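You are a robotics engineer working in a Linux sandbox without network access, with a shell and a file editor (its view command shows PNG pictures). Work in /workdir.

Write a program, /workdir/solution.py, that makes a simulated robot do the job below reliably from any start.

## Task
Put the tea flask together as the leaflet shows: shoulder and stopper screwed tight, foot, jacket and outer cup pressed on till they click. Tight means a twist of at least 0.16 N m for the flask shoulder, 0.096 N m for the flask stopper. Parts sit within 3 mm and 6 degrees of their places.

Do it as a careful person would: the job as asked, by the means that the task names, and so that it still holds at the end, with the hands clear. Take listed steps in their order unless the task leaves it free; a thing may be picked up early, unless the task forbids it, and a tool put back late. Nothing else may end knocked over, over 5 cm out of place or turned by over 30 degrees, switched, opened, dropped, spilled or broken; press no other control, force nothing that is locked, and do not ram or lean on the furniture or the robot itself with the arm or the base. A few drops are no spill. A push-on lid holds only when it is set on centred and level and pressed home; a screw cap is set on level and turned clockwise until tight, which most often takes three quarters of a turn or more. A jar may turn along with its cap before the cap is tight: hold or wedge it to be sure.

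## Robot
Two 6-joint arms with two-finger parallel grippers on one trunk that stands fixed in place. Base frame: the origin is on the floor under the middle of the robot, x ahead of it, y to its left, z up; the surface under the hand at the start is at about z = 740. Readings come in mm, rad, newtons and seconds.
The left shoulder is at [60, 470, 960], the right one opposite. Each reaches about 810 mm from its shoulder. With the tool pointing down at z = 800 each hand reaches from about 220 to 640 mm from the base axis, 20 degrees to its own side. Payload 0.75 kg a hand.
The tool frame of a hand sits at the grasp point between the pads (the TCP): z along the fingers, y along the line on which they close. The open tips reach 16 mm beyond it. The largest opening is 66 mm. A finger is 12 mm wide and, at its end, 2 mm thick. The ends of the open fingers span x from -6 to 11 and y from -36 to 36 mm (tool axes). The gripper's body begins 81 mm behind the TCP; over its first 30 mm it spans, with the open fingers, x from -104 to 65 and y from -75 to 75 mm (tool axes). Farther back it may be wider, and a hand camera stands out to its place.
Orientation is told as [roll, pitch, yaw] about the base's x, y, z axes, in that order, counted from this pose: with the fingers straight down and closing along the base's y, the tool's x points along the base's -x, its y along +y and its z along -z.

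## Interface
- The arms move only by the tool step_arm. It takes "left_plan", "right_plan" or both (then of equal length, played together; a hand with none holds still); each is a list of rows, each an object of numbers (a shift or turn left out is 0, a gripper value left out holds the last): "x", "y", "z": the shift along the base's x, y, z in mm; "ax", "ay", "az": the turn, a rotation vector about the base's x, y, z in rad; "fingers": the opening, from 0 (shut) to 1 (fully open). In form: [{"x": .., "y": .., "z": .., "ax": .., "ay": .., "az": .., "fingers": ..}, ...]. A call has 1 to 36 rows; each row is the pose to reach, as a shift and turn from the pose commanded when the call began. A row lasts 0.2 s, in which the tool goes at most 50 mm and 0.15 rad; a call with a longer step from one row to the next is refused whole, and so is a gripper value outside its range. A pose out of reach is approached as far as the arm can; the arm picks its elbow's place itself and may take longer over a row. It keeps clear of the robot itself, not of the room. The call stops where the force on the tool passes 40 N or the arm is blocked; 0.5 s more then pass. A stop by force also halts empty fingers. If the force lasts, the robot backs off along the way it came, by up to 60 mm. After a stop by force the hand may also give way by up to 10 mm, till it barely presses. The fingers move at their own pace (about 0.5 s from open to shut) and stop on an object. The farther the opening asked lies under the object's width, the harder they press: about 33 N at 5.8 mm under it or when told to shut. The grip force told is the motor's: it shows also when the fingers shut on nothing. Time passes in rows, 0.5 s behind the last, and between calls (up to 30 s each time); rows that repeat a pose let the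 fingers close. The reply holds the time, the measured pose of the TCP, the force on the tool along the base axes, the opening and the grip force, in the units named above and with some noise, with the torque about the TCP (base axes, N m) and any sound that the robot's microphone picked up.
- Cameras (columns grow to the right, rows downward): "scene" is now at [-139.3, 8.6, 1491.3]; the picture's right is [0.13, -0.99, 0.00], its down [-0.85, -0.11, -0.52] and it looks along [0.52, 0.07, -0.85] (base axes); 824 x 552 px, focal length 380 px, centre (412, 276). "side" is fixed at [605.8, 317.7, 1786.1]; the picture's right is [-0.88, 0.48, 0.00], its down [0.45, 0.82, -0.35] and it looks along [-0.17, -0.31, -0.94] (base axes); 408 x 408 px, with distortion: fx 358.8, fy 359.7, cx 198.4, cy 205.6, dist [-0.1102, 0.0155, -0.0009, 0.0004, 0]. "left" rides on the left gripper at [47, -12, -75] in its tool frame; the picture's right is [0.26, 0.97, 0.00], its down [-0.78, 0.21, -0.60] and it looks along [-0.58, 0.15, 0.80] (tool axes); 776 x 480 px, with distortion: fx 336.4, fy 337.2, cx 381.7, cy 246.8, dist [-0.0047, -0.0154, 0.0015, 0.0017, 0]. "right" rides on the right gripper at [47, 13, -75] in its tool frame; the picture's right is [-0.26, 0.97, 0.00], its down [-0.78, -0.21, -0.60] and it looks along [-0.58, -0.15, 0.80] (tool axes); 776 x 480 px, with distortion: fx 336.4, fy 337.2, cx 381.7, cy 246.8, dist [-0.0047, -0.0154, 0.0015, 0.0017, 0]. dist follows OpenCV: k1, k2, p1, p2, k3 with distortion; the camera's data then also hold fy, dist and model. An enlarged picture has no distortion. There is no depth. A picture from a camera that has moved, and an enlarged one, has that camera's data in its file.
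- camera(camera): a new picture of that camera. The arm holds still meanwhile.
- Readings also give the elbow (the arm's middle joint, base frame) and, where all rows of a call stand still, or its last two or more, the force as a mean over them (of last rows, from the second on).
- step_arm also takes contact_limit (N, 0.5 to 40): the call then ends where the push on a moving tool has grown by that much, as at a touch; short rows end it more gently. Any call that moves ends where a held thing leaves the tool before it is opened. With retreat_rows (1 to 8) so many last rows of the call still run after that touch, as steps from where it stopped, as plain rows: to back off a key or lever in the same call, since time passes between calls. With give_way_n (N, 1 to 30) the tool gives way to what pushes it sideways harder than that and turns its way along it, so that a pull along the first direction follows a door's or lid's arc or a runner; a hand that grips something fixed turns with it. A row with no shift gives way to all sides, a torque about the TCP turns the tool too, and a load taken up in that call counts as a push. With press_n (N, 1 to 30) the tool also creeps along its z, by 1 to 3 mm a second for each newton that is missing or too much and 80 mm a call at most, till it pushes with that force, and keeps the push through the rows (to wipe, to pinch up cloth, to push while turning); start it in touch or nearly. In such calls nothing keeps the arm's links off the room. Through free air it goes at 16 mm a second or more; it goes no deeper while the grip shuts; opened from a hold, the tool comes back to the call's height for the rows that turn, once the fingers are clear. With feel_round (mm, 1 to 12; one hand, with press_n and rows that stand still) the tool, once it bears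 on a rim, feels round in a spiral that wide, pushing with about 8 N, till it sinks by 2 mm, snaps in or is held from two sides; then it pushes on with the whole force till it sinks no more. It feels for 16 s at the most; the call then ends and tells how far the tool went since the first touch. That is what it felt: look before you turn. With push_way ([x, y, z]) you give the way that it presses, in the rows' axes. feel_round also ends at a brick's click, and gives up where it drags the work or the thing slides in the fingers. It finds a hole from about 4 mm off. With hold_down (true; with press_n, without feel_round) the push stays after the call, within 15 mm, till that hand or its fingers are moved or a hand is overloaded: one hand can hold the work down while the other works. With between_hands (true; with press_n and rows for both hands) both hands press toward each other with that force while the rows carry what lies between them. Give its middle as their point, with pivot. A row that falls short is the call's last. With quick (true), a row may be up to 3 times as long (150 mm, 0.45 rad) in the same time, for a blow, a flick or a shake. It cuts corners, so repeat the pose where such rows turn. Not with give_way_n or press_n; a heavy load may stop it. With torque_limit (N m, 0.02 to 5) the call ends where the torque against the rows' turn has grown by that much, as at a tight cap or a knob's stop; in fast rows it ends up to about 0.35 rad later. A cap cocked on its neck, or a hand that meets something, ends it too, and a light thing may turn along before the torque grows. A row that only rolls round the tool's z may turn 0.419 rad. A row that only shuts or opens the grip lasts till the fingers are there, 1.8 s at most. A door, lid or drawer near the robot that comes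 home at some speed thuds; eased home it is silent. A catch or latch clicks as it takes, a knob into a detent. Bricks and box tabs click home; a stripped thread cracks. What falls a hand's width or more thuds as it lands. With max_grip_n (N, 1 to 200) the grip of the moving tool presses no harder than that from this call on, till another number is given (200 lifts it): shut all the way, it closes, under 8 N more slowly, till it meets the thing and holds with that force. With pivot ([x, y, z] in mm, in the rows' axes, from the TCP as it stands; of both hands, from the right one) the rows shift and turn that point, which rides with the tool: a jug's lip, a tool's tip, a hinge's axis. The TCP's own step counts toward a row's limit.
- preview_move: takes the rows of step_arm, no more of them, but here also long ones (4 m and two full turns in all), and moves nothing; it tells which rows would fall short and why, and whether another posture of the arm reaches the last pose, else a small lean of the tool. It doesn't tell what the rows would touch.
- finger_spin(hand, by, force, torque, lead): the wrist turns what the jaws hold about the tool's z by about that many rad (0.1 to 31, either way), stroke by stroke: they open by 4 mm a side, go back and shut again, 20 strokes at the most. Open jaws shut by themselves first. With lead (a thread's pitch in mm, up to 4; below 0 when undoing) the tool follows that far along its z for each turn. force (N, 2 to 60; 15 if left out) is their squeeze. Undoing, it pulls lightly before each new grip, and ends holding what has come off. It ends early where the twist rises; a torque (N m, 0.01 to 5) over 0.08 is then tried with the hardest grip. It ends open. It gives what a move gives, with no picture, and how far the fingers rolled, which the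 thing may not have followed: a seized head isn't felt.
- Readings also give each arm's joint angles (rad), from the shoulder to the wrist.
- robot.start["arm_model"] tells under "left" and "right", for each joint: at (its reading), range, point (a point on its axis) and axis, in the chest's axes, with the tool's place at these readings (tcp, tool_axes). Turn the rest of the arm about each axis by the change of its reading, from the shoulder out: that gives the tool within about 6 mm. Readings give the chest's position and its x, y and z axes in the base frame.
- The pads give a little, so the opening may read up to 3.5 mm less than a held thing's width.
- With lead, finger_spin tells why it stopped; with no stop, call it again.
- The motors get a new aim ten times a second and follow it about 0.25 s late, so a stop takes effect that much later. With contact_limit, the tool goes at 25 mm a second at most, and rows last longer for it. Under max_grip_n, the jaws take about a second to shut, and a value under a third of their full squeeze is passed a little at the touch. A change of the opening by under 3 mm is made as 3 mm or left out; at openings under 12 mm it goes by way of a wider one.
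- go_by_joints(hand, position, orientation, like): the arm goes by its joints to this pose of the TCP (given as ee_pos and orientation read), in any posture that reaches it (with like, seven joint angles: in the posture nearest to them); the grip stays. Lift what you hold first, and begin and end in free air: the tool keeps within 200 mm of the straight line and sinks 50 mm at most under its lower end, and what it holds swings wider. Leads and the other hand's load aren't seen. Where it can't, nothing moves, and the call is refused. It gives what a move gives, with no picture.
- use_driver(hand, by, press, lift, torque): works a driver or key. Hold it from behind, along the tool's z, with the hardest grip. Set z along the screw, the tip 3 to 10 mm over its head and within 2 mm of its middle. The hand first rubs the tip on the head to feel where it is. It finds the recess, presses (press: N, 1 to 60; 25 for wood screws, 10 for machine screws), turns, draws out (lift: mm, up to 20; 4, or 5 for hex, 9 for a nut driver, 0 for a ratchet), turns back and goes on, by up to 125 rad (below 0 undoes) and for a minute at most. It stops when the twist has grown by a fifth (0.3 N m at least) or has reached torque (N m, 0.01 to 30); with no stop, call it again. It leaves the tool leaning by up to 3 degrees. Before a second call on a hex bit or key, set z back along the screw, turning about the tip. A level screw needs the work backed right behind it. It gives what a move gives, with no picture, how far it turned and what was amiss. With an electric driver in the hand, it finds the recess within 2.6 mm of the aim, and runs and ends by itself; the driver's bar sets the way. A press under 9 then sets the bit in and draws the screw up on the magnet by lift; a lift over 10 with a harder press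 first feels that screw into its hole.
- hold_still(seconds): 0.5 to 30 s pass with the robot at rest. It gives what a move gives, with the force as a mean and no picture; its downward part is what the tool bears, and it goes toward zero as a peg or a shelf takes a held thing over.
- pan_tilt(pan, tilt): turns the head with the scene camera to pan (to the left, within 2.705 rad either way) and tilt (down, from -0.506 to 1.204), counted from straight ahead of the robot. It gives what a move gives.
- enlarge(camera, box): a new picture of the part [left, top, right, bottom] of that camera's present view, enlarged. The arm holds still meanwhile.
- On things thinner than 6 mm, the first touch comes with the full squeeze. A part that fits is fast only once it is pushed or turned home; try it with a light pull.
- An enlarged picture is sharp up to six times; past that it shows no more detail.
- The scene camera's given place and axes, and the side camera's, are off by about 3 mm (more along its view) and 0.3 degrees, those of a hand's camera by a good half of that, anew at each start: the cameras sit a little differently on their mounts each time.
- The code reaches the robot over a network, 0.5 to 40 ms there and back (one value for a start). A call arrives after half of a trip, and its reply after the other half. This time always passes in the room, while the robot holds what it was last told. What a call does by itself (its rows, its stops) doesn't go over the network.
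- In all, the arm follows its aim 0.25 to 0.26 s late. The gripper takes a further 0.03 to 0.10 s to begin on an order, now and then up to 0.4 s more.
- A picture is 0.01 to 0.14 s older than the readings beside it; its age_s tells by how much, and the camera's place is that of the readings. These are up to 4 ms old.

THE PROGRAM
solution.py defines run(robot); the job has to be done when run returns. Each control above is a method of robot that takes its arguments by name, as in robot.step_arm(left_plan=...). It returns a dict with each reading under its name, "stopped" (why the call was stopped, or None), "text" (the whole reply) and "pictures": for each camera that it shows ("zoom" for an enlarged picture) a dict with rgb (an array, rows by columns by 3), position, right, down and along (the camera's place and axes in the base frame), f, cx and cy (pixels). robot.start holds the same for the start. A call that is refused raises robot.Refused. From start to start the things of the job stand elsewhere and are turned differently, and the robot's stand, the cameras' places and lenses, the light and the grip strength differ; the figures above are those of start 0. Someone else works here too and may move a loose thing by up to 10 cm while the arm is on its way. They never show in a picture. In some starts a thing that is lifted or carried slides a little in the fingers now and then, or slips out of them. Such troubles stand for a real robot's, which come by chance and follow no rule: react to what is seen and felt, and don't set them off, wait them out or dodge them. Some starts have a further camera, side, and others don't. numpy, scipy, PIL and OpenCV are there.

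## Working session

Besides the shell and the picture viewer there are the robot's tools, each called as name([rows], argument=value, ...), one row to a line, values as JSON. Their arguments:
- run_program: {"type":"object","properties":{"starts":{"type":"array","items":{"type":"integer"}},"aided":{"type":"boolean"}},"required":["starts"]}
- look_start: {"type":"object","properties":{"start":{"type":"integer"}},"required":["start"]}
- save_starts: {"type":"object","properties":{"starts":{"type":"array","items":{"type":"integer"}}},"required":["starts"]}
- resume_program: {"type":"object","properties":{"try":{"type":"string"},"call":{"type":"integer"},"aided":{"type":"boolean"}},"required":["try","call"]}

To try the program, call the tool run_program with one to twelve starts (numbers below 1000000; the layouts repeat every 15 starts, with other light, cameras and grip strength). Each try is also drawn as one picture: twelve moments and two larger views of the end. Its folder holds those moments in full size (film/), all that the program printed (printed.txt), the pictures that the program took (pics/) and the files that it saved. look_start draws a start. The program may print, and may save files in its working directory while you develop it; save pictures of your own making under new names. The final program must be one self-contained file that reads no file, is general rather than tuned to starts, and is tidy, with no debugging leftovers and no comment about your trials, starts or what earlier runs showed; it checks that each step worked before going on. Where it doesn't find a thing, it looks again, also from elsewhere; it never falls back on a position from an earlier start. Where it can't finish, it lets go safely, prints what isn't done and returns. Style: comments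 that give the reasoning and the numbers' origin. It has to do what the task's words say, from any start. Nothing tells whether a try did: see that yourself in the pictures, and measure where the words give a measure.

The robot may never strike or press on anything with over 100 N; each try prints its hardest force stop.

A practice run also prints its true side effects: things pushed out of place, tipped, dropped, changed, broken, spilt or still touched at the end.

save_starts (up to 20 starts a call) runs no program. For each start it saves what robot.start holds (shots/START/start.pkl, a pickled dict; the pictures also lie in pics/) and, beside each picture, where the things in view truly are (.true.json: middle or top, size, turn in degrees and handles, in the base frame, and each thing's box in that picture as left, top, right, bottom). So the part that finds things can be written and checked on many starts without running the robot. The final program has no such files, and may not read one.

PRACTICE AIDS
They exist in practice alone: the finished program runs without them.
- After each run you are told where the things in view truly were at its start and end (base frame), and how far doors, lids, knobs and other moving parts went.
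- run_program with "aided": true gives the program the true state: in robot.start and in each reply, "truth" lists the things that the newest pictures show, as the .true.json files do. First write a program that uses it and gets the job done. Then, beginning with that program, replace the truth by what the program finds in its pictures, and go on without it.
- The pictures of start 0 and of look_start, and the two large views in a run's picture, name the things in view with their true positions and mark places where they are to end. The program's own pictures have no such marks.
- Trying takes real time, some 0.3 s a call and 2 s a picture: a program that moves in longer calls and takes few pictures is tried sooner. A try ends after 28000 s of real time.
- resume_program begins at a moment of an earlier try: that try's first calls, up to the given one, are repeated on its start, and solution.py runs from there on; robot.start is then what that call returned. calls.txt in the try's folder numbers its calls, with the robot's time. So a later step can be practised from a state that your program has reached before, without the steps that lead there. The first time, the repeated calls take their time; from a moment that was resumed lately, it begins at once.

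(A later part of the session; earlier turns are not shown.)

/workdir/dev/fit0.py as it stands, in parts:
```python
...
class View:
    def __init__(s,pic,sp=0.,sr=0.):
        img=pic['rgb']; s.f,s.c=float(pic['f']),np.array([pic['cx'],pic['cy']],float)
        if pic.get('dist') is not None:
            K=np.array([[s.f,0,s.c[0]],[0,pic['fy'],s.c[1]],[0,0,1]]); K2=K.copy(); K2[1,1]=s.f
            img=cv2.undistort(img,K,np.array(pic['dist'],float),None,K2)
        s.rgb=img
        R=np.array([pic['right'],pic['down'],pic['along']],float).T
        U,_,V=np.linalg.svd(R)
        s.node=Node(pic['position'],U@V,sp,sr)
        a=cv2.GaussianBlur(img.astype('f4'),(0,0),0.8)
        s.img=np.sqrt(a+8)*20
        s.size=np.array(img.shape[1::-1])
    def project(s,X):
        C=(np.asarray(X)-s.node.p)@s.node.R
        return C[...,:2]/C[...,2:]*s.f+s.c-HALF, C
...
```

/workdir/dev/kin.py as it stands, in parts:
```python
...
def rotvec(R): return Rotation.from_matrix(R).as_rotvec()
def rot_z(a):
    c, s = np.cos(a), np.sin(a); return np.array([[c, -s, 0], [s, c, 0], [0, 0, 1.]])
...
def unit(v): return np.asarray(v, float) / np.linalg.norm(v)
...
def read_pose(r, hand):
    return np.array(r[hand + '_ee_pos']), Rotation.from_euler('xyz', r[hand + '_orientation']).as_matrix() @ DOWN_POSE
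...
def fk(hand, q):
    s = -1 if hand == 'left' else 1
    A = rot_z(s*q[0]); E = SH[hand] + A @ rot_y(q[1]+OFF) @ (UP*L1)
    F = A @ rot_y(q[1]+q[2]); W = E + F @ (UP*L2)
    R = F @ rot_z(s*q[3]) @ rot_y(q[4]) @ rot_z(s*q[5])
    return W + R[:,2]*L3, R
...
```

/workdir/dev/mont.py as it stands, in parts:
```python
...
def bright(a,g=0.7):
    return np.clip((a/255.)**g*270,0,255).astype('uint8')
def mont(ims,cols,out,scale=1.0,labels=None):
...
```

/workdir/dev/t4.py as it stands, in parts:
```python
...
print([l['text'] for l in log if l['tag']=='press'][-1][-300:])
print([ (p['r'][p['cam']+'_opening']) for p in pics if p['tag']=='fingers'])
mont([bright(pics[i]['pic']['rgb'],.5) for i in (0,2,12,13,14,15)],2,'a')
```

View /workdir/pics/a.png

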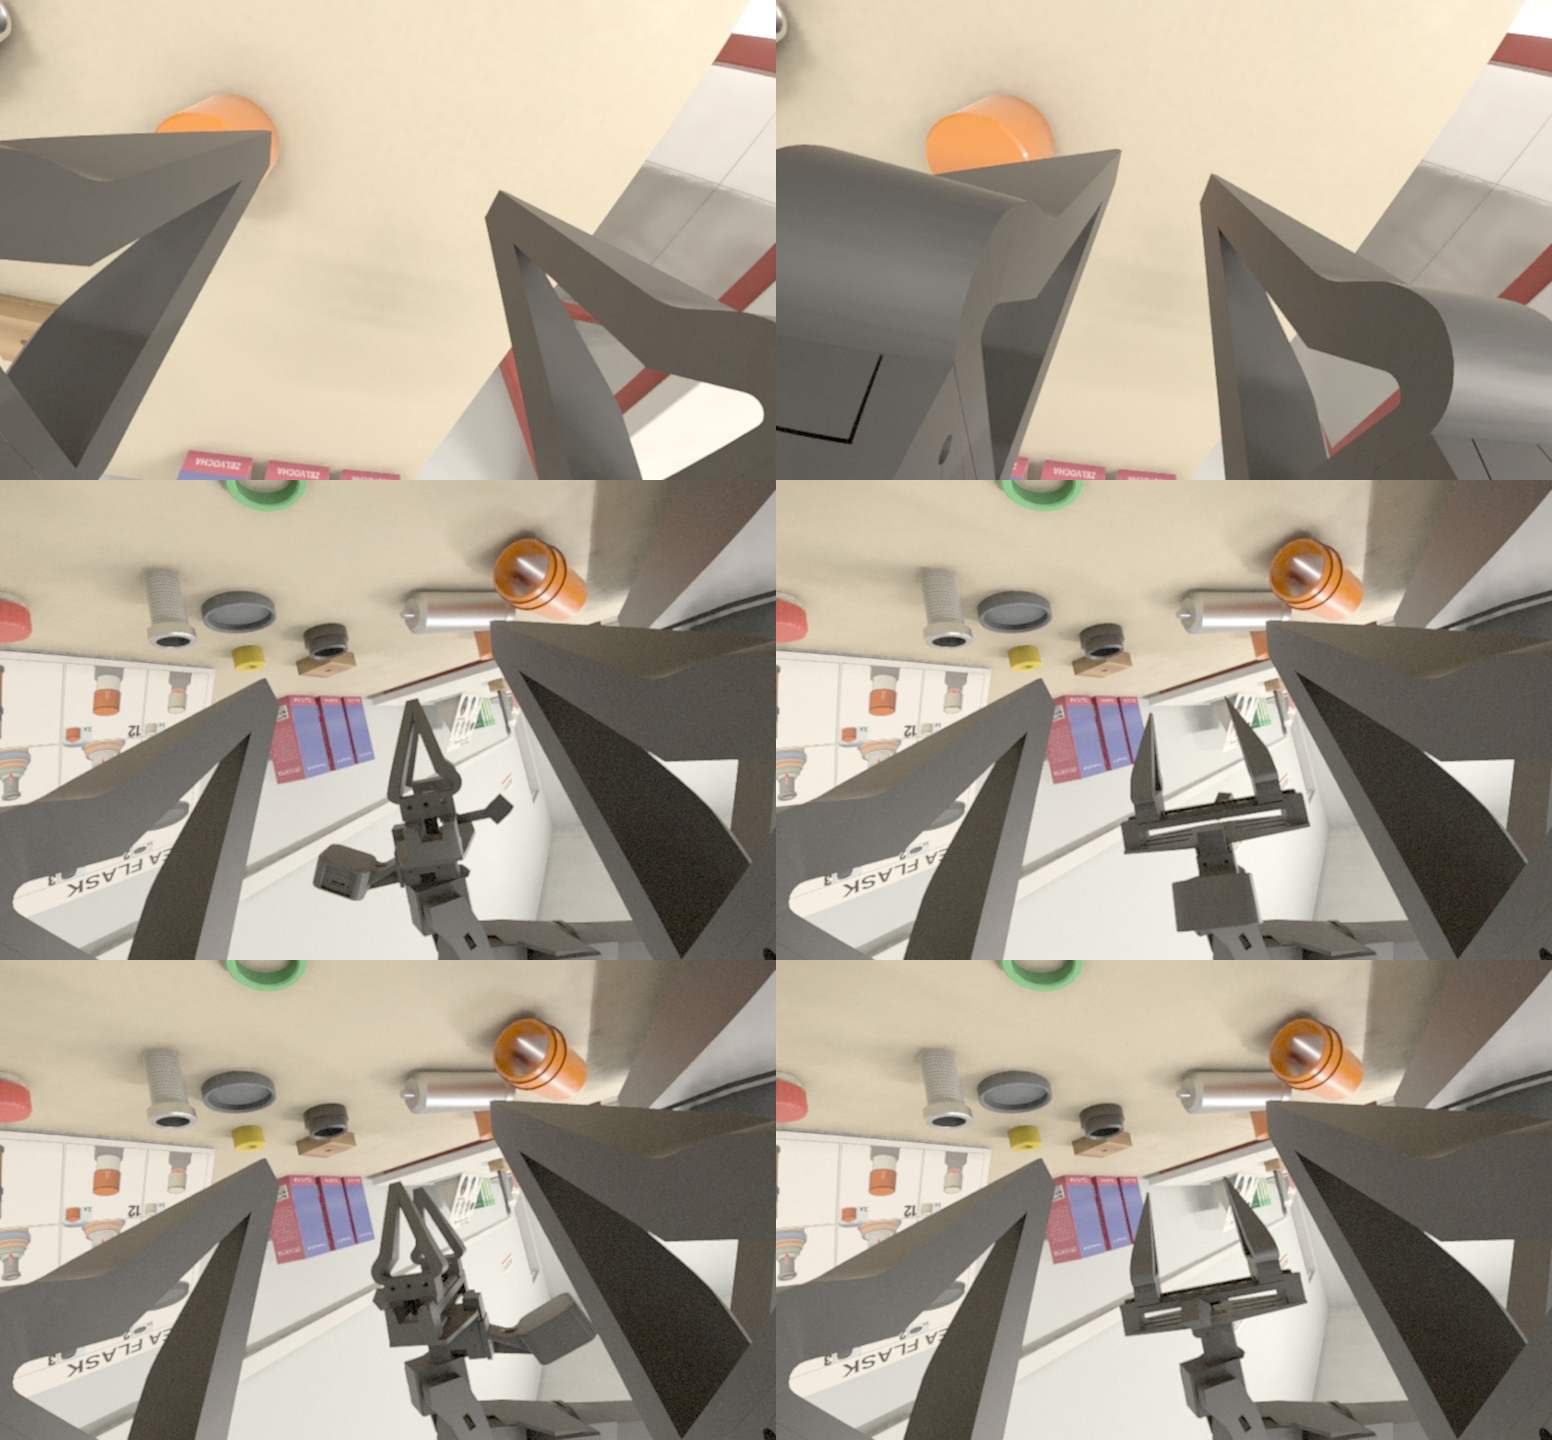

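```bash
cd /workdir/dev; cat > t5.py <<EOF
from kin import *
import pickle
np.set_printoptions(precision=2,suppress=True,linewidth=200,sign=' ',floatmode='fixed')
log=pickle.load(open('../runs/005_start0/log.pkl','rb'))
def jac(h,q):
    p,R=fk(h,q); J=np.zeros((6,6))
    for j in range(6):
        d=np.zeros(6); d[j]=1e-5; p2,R2=fk(h,q+d); J[:,j]=np.r_[(p2-p)/1000,rotvec(R2@R.T)]/1e-5
    return J
S=[l for l in log if l['tag'][0]=='j']
for b in range(3):
    B=S[b*84:b*84+84]
    E=np.array([np.r_[l['q']-l['qc'],1] for l in B]); T=np.array([jac(l['h'],l['q']).T@np.r_[l['F'],l['M']] for l in B])
    A=np.linalg.lstsq(E,T,rcond=None)[0]; print(A.T); print('rms',np.std(T-E@A,0),np.std(T,0))
for l in S[14:42]: print(np.degrees(l['q']-l['qc'])[[1,2,4]],(jac(l['h'],l['q']).T@np.r_[l['F'],l['M']])[[1,2,4]],(rot_z(.75)@l['F'])[[0,2]],(rot_z(.75)@l['M'])[1].round(2))
EOF
python3 t5.py
```

```text
[[  28.27    1.50  -17.57   14.89   -3.61    9.98   -0.07]
 [ -34.97   34.75  108.02   39.69   58.79   13.00   -1.04]
 [-108.33  -24.30  205.15   43.77  128.39   28.71   -0.40]
 [  18.46    0.97   -4.82   15.07   -1.54    6.01   -0.03]
 [ -52.05  -33.74  105.50    9.90   79.83   14.24    0.15]
 [   3.30   -0.00    0.87    3.30   -1.14    2.30   -0.00]]
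rms [ 0.21  0.35  0.60  0.09  0.25  0.02] [ 0.23  0.62  1.00  0.10  0.58  0.02]
[[ 47.88   0.87  -0.35 -34.35  -2.32 -18.31  -0.07]
 [ 19.95  78.24  37.37  -9.30  18.50  -1.77  -1.18]
 [-24.45  12.16 162.87  -9.15  36.45  -4.19  -1.06]
 [ -6.28   0.29   0.90   3.61   0.54   2.02   0.00]
 [  7.08  19.66  47.07  -2.09  20.03   0.40  -0.55]
 [  2.46   0.39  -0.05  -3.41   0.42  -2.08  -0.01]]
rms [ 0.24  0.26  0.31  0.05  0.09  0.03] [ 0.30  1.00  0.66  0.05  0.30  0.03]
[[ 78.05   5.97  -8.91  22.19 -16.44   6.34   0.04]
 [ 28.16  52.01  79.40   7.34  43.68  21.32  -1.59]
 [ 32.98  -5.80 169.45  19.10  79.91  38.78  -0.76]
 [ 13.28   0.63   1.30   7.50  -1.42   3.79  -0.01]
 [ 11.41 -16.19  96.28   6.41  50.34  15.10  -0.17]
 [  0.01  -0.29   1.21   3.50  -0.02   2.49  -0.00]]
rms [ 0.29  0.42  0.63  0.06  0.29  0.03] [ 0.32  0.79  0.94  0.06  0.52  0.03]
[ 0.46  0.11  0.11] [-0.22  0.68  0.48] [-3.32  0.60] -0.19
[ 0.26  0.11 -0.00] [-0.68  0.11  0.32] [-2.00  1.60] -0.09
[ 0.15  0.11 -0.00] [-0.82 -0.55  0.07] [ 0.59  2.00] 0.15
[ 1.04  0.11 -0.00] [ 0.65  0.53  0.02] [-0.80 -1.50] -0.11
[ 2.04  0.11 -0.00] [ 0.54 -0.87 -0.95] [ 4.22 -2.20] -0.08
[ 2.64  0.11 -0.00] [ 0.56 -1.00 -1.05] [ 4.75 -2.30] -0.08
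[ 2.55  0.11 -0.00] [ 0.66 -1.67 -1.49] [ 7.73 -2.60] 0.08
[ 2.57  0.11 -0.00] [ 0.06 -1.74 -1.19] [ 6.93 -0.80] 0.2
[ 2.77  0.11  0.11] [ 1.14 -0.38 -0.83] [ 3.88 -3.10] -0.04
[ 2.77  0.11  0.22] [ 1.61  0.21 -0.69] [ 2.71 -4.10] -0.16
[ 1.77  0.11  0.22] [ 0.20 -0.69 -0.52] [ 3.25 -0.50] 0.13
[ 0.77  0.11  0.11] [-0.20  0.44  0.47] [-2.02  0.80] 0.07
[ 0.34  0.11  0.11] [-0.00  0.97  0.71] [-3.66  0.40] -0.02
[ 0.26  0.11 -0.00] [-0.41  0.39  0.48] [-2.34  1.20] 0.01
[ 0.37 -0.37  0.11] [-1.08 -1.20 -0.46] [ 1.97  1.90] -0.07
[ 0.49 -0.05 -0.00] [-0.96 -0.96 -0.19] [ 1.62  2.10] 0.11
[ 0.49 -0.28 -0.00] [-0.90 -0.49 -0.07] [-0.36  1.70] -0.17
[ 0.49  0.55  0.11] [ 0.02  1.02  0.88] [-3.37  1.00] 0.19
[ 0.49  0.64  0.11] [ 1.01  2.36  1.33] [-6.35 -1.00] 0.08
[ 0.49  0.60  0.11] [ 0.96  2.46  1.35] [-7.04 -1.10] -0.05
[ 0.49  0.46  0.22] [ 0.56  2.26  1.28] [-7.48 -0.60] -0.21
[ 0.49  0.43  0.28] [ 0.69  2.76  1.62] [-9.12 -0.70] -0.2
[ 0.49  0.74  0.22] [ 0.59  2.25  1.49] [-7.04 -0.20] 0.09
[ 0.49  0.73 -0.00] [ 0.76  2.39  1.36] [-7.71 -1.20] -0.19
[ 0.49 -0.09 -0.00] [-1.01 -0.88 -0.32] [ 0.78  1.70] -0.15
[ 0.49 -0.18 -0.00] [-0.82 -0.77 -0.29] [ 0.86  1.40] -0.11
[ 0.49 -0.15 -0.00] [-1.10 -0.99 -0.24] [ 1.25  2.20] 0.01
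[ 0.49 -0.17 -0.00] [-0.92 -1.03 -0.44] [ 1.63  1.50] -0.11
```

```bash
cd /workdir/dev; cat > t6.py <<'EOF'
from fit0 import *; from mont import *
import pickle
np.set_printoptions(precision=1,suppress=True,linewidth=200,sign=' ',floatmode='fixed')
log,pics=pickle.load(open('../runs/006_start0/log.pkl','rb'))
def tool_view(p,h=None):
    v=View(p['pic']); P,R=read_pose(p['r'],h or p['cam']); v.node.p=R.T@(v.node.p-P); v.node.R=R.T@v.node.R; return v
def tri(rays):
    A=np.zeros((3,3)); b=np.zeros(3)
    for o,d in rays:
        M=np.eye(3)-np.outer(d,d); A+=M; b+=M@o
    return np.linalg.solve(A,b)
def ray(v,u,dy=0): return v.node.p-[0,dy,0],unit(v.node.R@np.r_[(np.array(u)-v.c)/v.f,1])
a,b=tool_view(pics[0]),tool_view(pics[2]); print(a.node.p,b.node.p,tool_view(pics[6]).node.p)
print('A',tri([ray(a,(271,131),-33),ray(a,(499,190),33),ray(b,(344,150),-13),ray(b,(437,174),13)]))
print('B',tri([ray(a,(269,163),-33),ray(a,(485,217),33),ray(b,(340,175),-13),ray(b,(424,203),13)]))
def onplane(v,u,k,val):
    o,d=ray(v,u); return o+d*(val-o[k])/d[k]
for u in ((105,478),(238,182),(76,467),(102,181),(0,140),(90,265)): print(u,onplane(a,u,1,-33))
for u in ((540,478),(514,244),(641,478)): print(u,onplane(a,u,1,33))
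# the whole hand, from the right camera's views
ims=[]
for p in pics[12:16]:
    v=tool_view(p,'left'); K=np.zeros((440,520,2),'f4')
    side=abs(v.node.p[1])>abs(v.node.p[0])
    g,z=np.meshgrid(np.arange(520)/2-130,np.arange(440)/2-190)
    X=np.stack([g,0*g+np.sign(v.node.p[1])*33,z] if side else [0*g,g,z],-1)
    u=v.project(X)[0].astype('f4'); im=cv2.remap(bright(v.rgb,.5),u[...,0],u[...,1],cv2.INTER_CUBIC)
    for k in range(-120,121,20): im[::4,(k+130)*2]=(255,0,0) if k==0 else (0,160,255)
    for k in range(-180,21,20): im[(k+190)*2,::4]=(255,0,0) if k==0 else (0,160,255)
    ims.append(im); print(v.node.p)
mont([ims[0],ims[1],ims[3]],3,'a')
EOF
python3 t6.py
```

```text
[ 46.2 -11.6 -76.6] [ 46.0 -11.9 -76.3] [ 47.9  13.1 -75.0]
A [ 11.3   0.3  12.3]
B [  2.0   0.3  12.8]
(105, 478) [ -9.9 -33.0 -59.9]
(238, 182) [  8.0 -33.0 -11.0]
(76, 467) [ -1.2 -33.0 -61.7]
(102, 181) [ 26.5 -33.0 -48.2]
(0, 140) [ 33.1 -33.0 -55.6]
(90, 265) [ 19.6 -33.0 -52.2]
(540, 478) [-12.9  33.0 -53.2]
(514, 244) [ 6.8 33.0 -8.9]
(641, 478) [  6.9  33.0 -59.8]
[   7.1 -299.1  -11.6]
[-297.5   -8.9  -13.1]
[-66.9 290.1 -13.3]
[295.8 -22.9 -12.2]
```

View /workdir/pics/a.png

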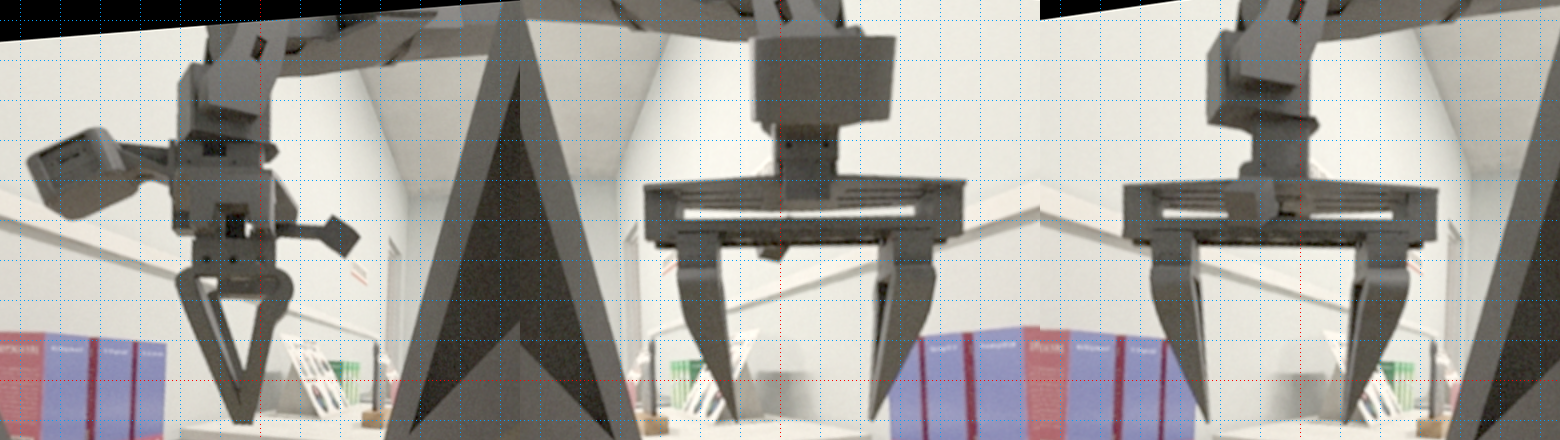

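```bash
mkdir -p /workdir/dev/src && cd /workdir/dev/src && cat > 10_geom.py <<'EOF'
"""Put the tea flask together."""
import itertools

import cv2
import numpy as np
from scipy.spatial.transform import Rotation

# ---------------------------------------------------------------- geometry
# Lengths are in mm, angles in rad, poses are 4 x 4 matrices in the base frame.

TABLE = 740.0
X, Y, Z = np.eye(3)
DEG = np.pi / 180
norm, inv = np.linalg.norm, np.linalg.inv


class Trouble(Exception):
    """A step did not go as it should; it may be tried again."""


def unit(v):
    return np.asarray(v, float) / norm(v)


def turn(vector):
    return Rotation.from_rotvec(vector).as_matrix()


def turn_vector(R):
    return Rotation.from_matrix(R).as_rotvec()


def turn_onto(a, b):
    """The smallest turn that takes the unit vector a to b."""
    axis = np.cross(a, b)
    if norm(axis) < 1e-9:
        return np.eye(3) if a @ b > 0 else turn(np.pi * unit(np.cross(a, [.6, .8, .1])))
    return turn(unit(axis) * np.arctan2(norm(axis), a @ b))


def angle_between(a, b):
    return np.arctan2(norm(np.cross(a, b)), a @ b)


def pose(place=(0, 0, 0), R=np.eye(3)):
    T = np.eye(4)
    T[:3, :3], T[:3, 3] = R, place
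    return T


def shifted(T, by):
    return pose(T[:3, 3] + by, T[:3, :3])


def turned(T, R, about):
    return pose(about + R @ (T[:3, 3] - about), R @ T[:3, :3])


def carried(T, points):
    return np.asarray(points, float) @ T[:3, :3].T + T[:3, 3]


def tool_axes(heading, lean=0.0):
    """Fingers down, then leant forward along the heading; the camera is at the rear."""
    return turn(heading * Z) @ turn((np.pi - lean) * Y)


def bearing(v):
    return np.arctan2(v[1], v[0])


def level(angle):
    return np.array([np.cos(angle), np.sin(angle), 0.0])

EOF
cat > 20_shapes.py <<'EOF'
# ------------------------------------------------------------------ shapes


class Lathe:
    """A solid of revolution: its section as (radius, height) corners, counter-clockwise."""

    def __init__(self, section, at=(0, 0, 0)):
        self.section, self.at = np.array(section, float), np.array(at, float)
        self.sides = np.roll(self.section, -1, 0) - self.section
        self.lengths = norm(self.sides, axis=1)
        self.normals = self.sides[:, ::-1] * [1, -1] / self.lengths[:, None]
        self.radius, self.height = self.section.max(0)

    def moved(self, by):
        return Lathe(self.section, self.at + by)

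    def hides(self, points, eye):
        """Whether the line from each point to the eye meets one of the section's cones."""
        P, D = points - self.at, eye - points
        real = self.section[:, 0] + np.abs(self.sides[:, 0]) > 0
        (r, z), (dr, dz) = self.section[real].T, self.sides[real].T
        dz = np.where(np.abs(dz) < 1e-3, 1e-3, dz)
        r0, r1 = r + dr / dz * (P[:, 2:] - z), dr / dz * D[:, 2:]
        a = (D[:, :2] ** 2).sum(1)[:, None] - r1 ** 2
        b = (P[:, :2] * D[:, :2]).sum(1)[:, None] - r0 * r1
        square = b * b - a * ((P[:, :2] ** 2).sum(1)[:, None] - r0 ** 2)
        root, hit = np.sqrt(np.maximum(square, 0)), False
        for t in ((-b + root) / a, (-b - root) / a):
            along = (P[:, 2:] + t * D[:, 2:] - z) / dz
            hit = hit | ((square > 0) & (t > 0) & (t < 1) & (along >= 0) & (along <= 1)).any(1)
        return hit

    def edges(self, eye, step):
        """Points on the edges that face the eye, with their tangents, outward normals, and
        whether they are outline (a jump in depth) rather than a mere crease."""
        eye, found = eye - self.at, []
        for i, (r, z) in enumerate(self.section):
            if r == 0:
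                continue
            count = int(np.clip(2 * np.pi * r / step, 24, 200))
            angles = (np.arange(count) + .5) * 2 * np.pi / count
            out = np.c_[np.cos(angles), np.sin(angles), np.zeros(count)]
            P = r * out + z * Z
            sight = (eye - P) / norm(eye - P, axis=1, keepdims=True)
            faces = [self.normals[j, 0] * out + self.normals[j, 1] * Z for j in (i - 1, i)]
            facing = [(face * sight).sum(1) for face in faces]
            outline = facing[0] * facing[1] < 0
            # A crease is of use only where no other edge runs right beside it.
            wide = np.minimum(facing[0] * self.lengths[i - 1], facing[1] * self.lengths[i]) > step
            keep = outline | wide
            found.append((P[keep], np.cross(Z, out)[keep], (faces[0] + faces[1])[keep], outline[keep]))
            # The two lines along which the sight grazes the side that begins at this corner.
            nr, nz = self.normals[i]
            if nr > 0.2 and self.lengths[i] > 2.5:
                cosine = (nr * r + nz * (z - eye[2])) / (nr * norm(eye[:2]))
                count = int(np.clip(self.lengths[i] / step, 2, 80))
                line = self.section[i] + (np.arange(count)[:, None] + .5) / count * self.sides[i]
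                for sign in (1, -1) if abs(cosine) < 1 else ():
                    out = level(bearing(eye) + sign * np.arccos(cosine))
                    tangent = unit(self.sides[i, 0] * out + self.sides[i, 1] * Z)
                    found.append((line[:, :1] * out + line[:, 1:] * Z, np.tile(tangent, (count, 1)),
                                  np.tile(nr * out + nz * Z, (count, 1)), np.ones(count, bool)))
        P, tangents, normals, outline = map(np.concatenate, zip(*found))
        return P + self.at, tangents, normals, outline


class Wire:
    """Straight outline edges, each as its two ends."""

    def __init__(self, lines):
        self.lines = np.array(lines, float)

    def hides(self, points, eye):
        return np.zeros(len(points), bool)

    def edges(self, eye, step):
        shares = np.linspace(.12, .88, 16)[:, None]
        P = np.concatenate([a + shares * (b - a) for a, b in self.lines])
        tangents = np.repeat([unit(b - a) for a, b in self.lines], len(shares), 0)
        return P, tangents, 0 * P, np.ones(len(P), bool)


class Slab:
    """A box whose x and y ranges taper from one z to another: a piece of a hand."""

    def __init__(self, z0, x0, y0, z1, x1=None, y1=None):
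        self.z = np.array([z0, z1], float)
        self.ranges = np.array([[x0, y0], [x1 or x0, y1 or y0]], float)

    def hides(self, points, eye, margin=1.5):
        """Clips the lines of sight against the six faces, widened by the margin."""
        planes = [(-Z, -self.z.min()), (Z, self.z.max())]
        for axis, end in itertools.product((0, 1), (0, 1)):
            slope = np.diff(self.ranges[:, axis, end])[0] / np.diff(self.z)[0]
            sign = 2 * end - 1
            planes.append((sign * (np.eye(3)[axis] - slope * Z),
                           sign * (self.ranges[0, axis, end] - slope * self.z[0])))
        normals, offsets = map(np.array, zip(*planes))
        rate = (eye - points) @ normals.T
        t = (offsets + margin - points @ normals.T) / np.where(rate == 0, 1e-9, rate)
        return np.where(rate < 0, t, 0).max(1).clip(0) < np.where(rate >= 0, t, 1).min(1).clip(None, 1)

    def skin(self, spacing=18):
        """Points all over the surface."""
        extents = np.r_[np.diff(self.ranges)[..., 0].max(0), np.ptp(self.z)]
        shares = np.array(list(itertools.product(*(np.linspace(0, 1, int(e / spacing) + 2) for e in extents))))
        shares = shares[((shares == 0) | (shares == 1)).any(1)]
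        ranges = self.ranges[0] + shares[:, 2, None, None] * (self.ranges[1] - self.ranges[0])
        return np.c_[ranges[..., 0] + shares[:, :2] * np.diff(ranges)[..., 0],
                     self.z[0] + shares[:, 2] * (self.z[1] - self.z[0])]


def hand_slabs(opening):
    """The hand in its tool frame, measured from pictures of it: fingers, rail, wrist, the
    camera on its stalk and the bracket opposite."""
    fingers = [Slab(16, (1, 11), sorted(s * (opening / 2 + np.array([0, 2.5]))),
                    -58, (-27, 29), sorted(s * (opening / 2 + np.array([0, 27])))) for s in (1, -1)]
    return fingers + [Slab(-58, (-24, 24), (-opening / 2 - 27, opening / 2 + 27), -76),
                      Slab(-76, (-30, 30), (-75, 75), -106), Slab(-106, (-38, 32), (-32, 32), -235),
                      Slab(-66, (30, 65), (-25, 25), -93), Slab(-86, (-104, -30), (-33, 33), -134)]


def finger_edges(opening):
    """The fingers' outline as the hand's own camera sees it: the tip and the edges leading to it."""
    return Wire([np.array(line) * [1, side, 1] + side * opening / 2 * Y
                 for line in FINGER_LINES for side in (1, -1)])


FINGER_LINES = [((11.0, 0.3, 14.0), (1.5, 0.3, 14.0)), ((1.5, 0.3, 14.0), (-5.5, 0.3, -20.0)), ((11.0, 0.3, 14.0), (19.0, 12.0, -20.0))]

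EOF
cat > 30_vision.py <<'EOF'
# ------------------------------------------------------------------ vision


class Unknown:
    """A pose to be fitted. It stays near its first value by the given spreads: of its middle
    (mm) and of its turn about it (rad), along the base axes. A spread of 0 holds it fixed."""

    def __init__(self, T, shift=0.0, twist=0.0, middle=(0, 0, 0)):
        self.T, self.first, self.middle = T, T, np.array(middle, float)
        self.spread = np.r_[np.broadcast_to(shift, 3), np.broadcast_to(twist, 3)] + 1e-5

    @property
    def centre(self):
        return carried(self.T, self.middle)

    def offset(self):
        return np.r_[self.centre - carried(self.first, self.middle),
                     turn_vector(self.T[:3, :3] @ self.first[:3, :3].T)]

    def nudge(self, by):
        self.T = shifted(turned(self.T, turn(by[3:]), self.centre), by[:3])


class Body(Unknown):
    """Shapes that move as one."""

    def __init__(self, shapes, T, shift=0.0, twist=0.0, middle=(0, 0, 0)):
        super().__init__(T, shift, twist, middle)
        self.shapes = shapes

    def hides(self, points, eye):
        back = inv(self.T)
        points, eye = carried(back, points), carried(back, eye)
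        hidden = np.zeros(len(points), bool)
        for shape in self.shapes:
            hidden[~hidden] = shape.hides(points[~hidden], eye)
        return hidden


def camera_pose(picture):
    axes = np.array([picture['right'], picture['down'], picture['along']], float).T
    return pose(picture['position'], Rotation.from_matrix(axes).as_matrix())


class View(Unknown):
    """A picture without distortion and the pose of its camera."""

    def __init__(self, picture, T=None, shift=0.0, twist=0.0):
        super().__init__(camera_pose(picture) if T is None else T, shift, twist)
        self.rgb, self.f = picture['rgb'], picture['f']
        self.size = np.array(self.rgb.shape[1::-1])
        self.origin = np.array([picture['cx'], picture['cy']]) - 0.5
        # The root evens out the contrast of edges between dark and between light things.
        self.image = 20 * np.sqrt(cv2.GaussianBlur(self.rgb.astype('f4'), (0, 0), 0.8) + 8)
        self.edge_maps = None

    def project(self, points):
        """Pixels and depths."""
        C = carried(inv(self.T), points)
        return self.origin + self.f * C[..., :2] / np.maximum(C[..., 2:], 1), C[..., 2]

    def rays(self, pixels):
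        pixels = np.atleast_2d(pixels)
        return np.c_[(pixels - self.origin) / self.f, np.ones(len(pixels))] @ self.T[:3, :3].T

    def pulls(self, points, directions):
        """How far each point's pixel goes along its direction as the point moves."""
        pixels, depths = self.project(points)
        inward = ((pixels - self.origin) * directions).sum(1)
        return np.c_[self.f * directions, -inward] / depths[:, None] @ self.T[:3, :3].T

    def edges_of(self, body, others=(), spacing=5):
        """The body's edges that should show: points, pixels, unit normals, outline or not."""
        eye = self.T[:3, 3]
        step = spacing * max(self.project(body.centre)[1], 40) / self.f
        parts = [shape.edges(carried(inv(body.T), eye), step) for shape in body.shapes]
        P, tangents, normals, outline = map(np.concatenate, zip(*parts))
        P, R = carried(body.T, P), body.T[:3, :3]
        pixels, depths = self.project(P)
        keep = (depths > 15) & (pixels > 4).all(1) & (pixels < self.size - 5).all(1)
        lifted = P + 0.08 * normals @ R.T
        for blocker in [body] + [other for other in others if other is not body]:
            keep[keep] = ~blocker.hides(lifted[keep], eye)
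        along = self.project(P[keep] + 0.1 * tangents[keep] @ R.T)[0] - pixels[keep]
        across = along[:, ::-1] * [1, -1] / (norm(along, axis=1, keepdims=True) + 1e-12)
        return P[keep], pixels[keep], across, outline[keep]

    def match(self, pixels, across, blur):
        """The distance from each pixel to the picture's edges across it, averaged over the
        four strongest by strength and nearness (within about blur pixels), and a weight."""
        steps = np.arange(-int(3 * blur) - 3, int(3 * blur) + 4.)
        strip = 0
        for aside in (-2, 0, 2):
            grid = ((pixels + aside * across[:, ::-1] * [1, -1])[:, None]
                    + steps[:, None] * across[:, None]).astype('f4')
            strip = strip + cv2.remap(self.image, grid, None, cv2.INTER_LINEAR,
                                      borderMode=cv2.BORDER_REPLICATE) / 3
        slope = norm(strip[:, 2:] - strip[:, :-2], axis=2) / 2
        a, b, c = slope[:, :-2], slope[:, 1:-1], slope[:, 2:]
        peaks = np.where((b >= a) & (b > c), b, 0)
        best = np.argsort(-peaks, 1)[:, :4]
        where = np.take_along_axis(steps[2:-2] + (a - c) / 2 / np.minimum(a - 2 * b + c, -1e-6), best, 1)
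        strength = np.take_along_axis(peaks, best, 1)
        # Grain gives slopes of 1 to 2, the faintest true edges about 5.
        weights = strength ** 3 / (strength ** 3 + 4.5 ** 3) * np.exp(-0.5 * (where / blur) ** 2)
        total = weights.sum(1)
        return (weights * where).sum(1) / (total + 1e-12), total / (total + 0.15)

    def best_shift(self, body, others, reach):
        """The shift in pixels, up to reach mm, that lays the body's outline best on the
        picture's edges, and how well (0 to 1). Works at half size, in 8 edge directions."""
        if self.edge_maps is None:
            small = cv2.resize(self.image, None, fx=.5, fy=.5, interpolation=cv2.INTER_AREA)
            gx, gy = cv2.Sobel(small, -1, 1, 0) / 8, cv2.Sobel(small, -1, 0, 1) / 8
            slopes = [norm(gx * np.float32(np.cos(a)) + gy * np.float32(np.sin(a)), axis=2)
                      for a in np.arange(8) * np.pi / 8]
            clear = [np.maximum(slopes[k] - slopes[k - 4] - 1, 0) for k in range(8)]
            self.edge_maps = [cv2.GaussianBlur(cv2.dilate(c / (c + 5), np.ones((3, 3))), (0, 0), 1.2)
                              for c in clear]
        _, pixels, across, outline = self.edges_of(body, others, 8)
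        if outline.sum() < 10:
            return np.zeros(2), 0.0
        span = int(reach * self.f / self.project(body.centre)[1] / 2) + 1
        maps = [np.pad(m, span, constant_values=0.2) for m in self.edge_maps]
        score = np.zeros((2 * span + 1, 2 * span + 1), 'f4')
        directions = np.round(bearing(across[outline].T) * 8 / np.pi).astype(int) % 8
        for (u, v), k in zip((pixels[outline] / 2).astype(int), directions):
            score += maps[k][v:v + 2 * span + 1, u:u + 2 * span + 1]
        score /= outline.sum()
        grid = np.arange(-span, span + 1)
        v, u = np.unravel_index(np.argmax(score - 0.04 * (grid ** 2 + grid[:, None] ** 2) / span ** 2), score.shape)
        return 2.0 * np.array([grid[u], grid[v]]), float(score[v, u])

    def support(self, body, others=()):
        """The share of the body's visible outline that lies on edges, and its number of points."""
        _, pixels, across, outline = self.edges_of(body, others)
        if outline.sum() < 10:
            return 0.0, 0
        return float(self.match(pixels[outline], across[outline], 1.0)[1].mean() / 0.86), int(outline.sum())


def adjust(unknowns, sightings):
    """One Gauss-Newton step. A sighting is a view, a body, points of the body, directions in
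    the picture, how far the points should go along them, and weights."""
    slots = {id(u): slice(6 * i, 6 * i + 6) for i, u in enumerate(unknowns)}
    firmness = np.concatenate([u.spread for u in unknowns]) ** -2.0
    H, g = np.diag(firmness), -firmness * np.concatenate([u.offset() for u in unknowns])
    for view, body, points, directions, misses, weights in sightings:
        pulls, J = view.pulls(points, directions), np.zeros((len(points), len(g)))
        for unknown, sign in ((body, 1), (view, -1)):
            J[:, slots[id(unknown)]] = sign * np.c_[pulls, np.cross(points - unknown.centre, pulls)]
        H += J.T @ (J * weights[:, None])
        g += J.T @ (weights * misses)
    step = np.linalg.solve(H, g)
    for unknown in unknowns:
        unknown.nudge(step[slots[id(unknown)]])


def search(views, body, others, reach):
    """Brings the body, or the cameras, to where each picture shows it."""
    sightings = []
    for view in views:
        shift, score = view.best_shift(body, others, reach)
        if score > 0.25:
            sightings.append((view, body, np.tile(body.centre, (2, 1)), np.eye(2), shift, np.full(2, 0.1)))
    adjust(views + [body], sightings)


def fit(views, bodies, blockers=(), blurs=(6, 4, 3, 2, 1.4, 1, 1)):
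    """Lays the bodies' edges on the pictures', matching them ever more narrowly."""
    for blur in blurs:
        sightings = []
        for view, body in itertools.product(views, bodies):
            points, pixels, across, outline = view.edges_of(body, [*bodies, *blockers])
            if len(points) >= 5:
                misses, weights = view.match(pixels, across, blur)
                sightings.append((view, body, points, across, misses,
                                  weights * np.where(outline, 1, 0.4) / (2 * blur) ** 2))
        adjust([*views, *bodies], sightings)

EOF
cd .. ; cat > load.py <<'EOF'
import glob,sys
def load(upto=99):
    g={}
    for f in sorted(glob.glob('/workdir/dev/src/*.py')):
        if int(f.split('/')[-1][:2])<=upto: exec(compile(open(f).read(),f,'exec'),g)
    g['np'].set_printoptions(precision=2,suppress=True,linewidth=200,sign=' ',floatmode='fixed')
    return g
def undist(pic):
    import numpy as np, cv2
    K=np.array([[pic['f'],0,pic['cx']],[0,pic['fy'],pic['cy']],[0,0,1]]); K2=K.copy(); K2[1,1]=pic['f']
    return dict(pic,rgb=cv2.undistort(pic['rgb'],K,np.array(pic['dist'],float),None,K2))
EOF
cat > t7.py <<'EOF'
from load import *; G=load(30); globals().update(G)
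import pickle
from kin import read_pose
log,pics=pickle.load(open('../runs/006_start0/log.pkl','rb'))
D=[]
for s in range(15):
    d=pickle.load(open(f'../shots/{s}/start.pkl','rb'))
    for h in ('left','right'): D.append(((s,h),d['pictures'][h],d,h))
for p in pics:
    if p['tag']=='fingers' and p['r'][p['cam']+'_opening']>20 and p['r'][p['cam']+'_opening']<60: D.append(((0,p['cam']),p['pic'],p['r'],p['cam']))
V=[]
for key,pic,r,h in D:
    P,R=read_pose(r,h); V.append((key,View(undist(pic),inv(pose(P,R))@camera_pose(pic),2.0,0.003),r[h+'_opening']))
L=np.array(G['FINGER_LINES'],float)
for it in range(8):
    G['FINGER_LINES']=L.tolist(); H=np.eye(18)*.01; g=np.zeros(18); offs=[]
    for key,v,w in V:
        b=Body([G['finger_edges'](w)],np.eye(4))
        if it==0: search([v],b,[],6)
        fit([v],[b],blurs=(4,2,1.5) if it<3 else (1.5,1)); offs.append(v.offset()[:3])
        P,u,n,o=v.edges_of(b)
        if len(P)!=96: continue
        e,wt=v.match(u,n,3 if it<3 else 1.5); pl=v.pulls(P,n); sh=np.linspace(.12,.88,16)
        J=np.zeros((96,3,2,3))
        for k in range(6):
            for end,s in ((0,1-sh),(1,sh)): J[k*16:k*16+16,k//2,end]=pl[k*16:k*16+16]*[1,1-2*(k%2),1]*s[:,None]
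        J=J.reshape(96,18); H+=J.T@(J*wt[:,None]); g+=J.T@(wt*e)
    L+=np.linalg.solve(H+np.eye(18)*3,g).reshape(3,2,3)
    m=np.mean(offs[:30],0); L-=m*[1,0,1]
    for _,v,_ in V: v.T=shifted(v.T,-m*[1,0,1])
print(L.reshape(3,6)); offs=np.array(offs); print('mean',offs[:30].mean(0),'sd',offs[:30].std(0)); print(offs[[0,1,30,31,32,33]])
print(np.array([v.support(Body([G['finger_edges'](w)],np.eye(4)))[0] for _,v,w in V]))
EOF
time python3 t7.py
```

```text
[[  8.77  -0.20  14.18  -0.74  -0.36  13.77]
 [ -0.00  -0.54  15.33 -11.75   2.68 -17.44]
 [  8.54   0.95  15.73  15.43  14.94 -17.67]]
mean [-0.00 -0.38 -0.01] sd [ 1.21  1.40  1.94]
[[-2.29 -0.46  1.57]
 [-1.44 -0.13  0.23]
 [-2.22  0.01  2.14]
 [-2.42  0.10  2.42]
 [-1.85 -0.28  0.78]
 [-2.04 -0.30  0.98]]
[ 1.01  0.99  1.01  0.98  1.01  0.96  0.80  1.01  1.01  1.01  1.01  1.01  0.66  0.72  0.99  1.01  1.00  1.00  1.00  0.99  1.01  1.01  0.71  1.01  1.00  1.00  1.01  1.01  1.01  0.76  1.01  1.01  1.01
  1.01]
real	0m2.201s
user	0m1.900s
sys	0m0.480s
```

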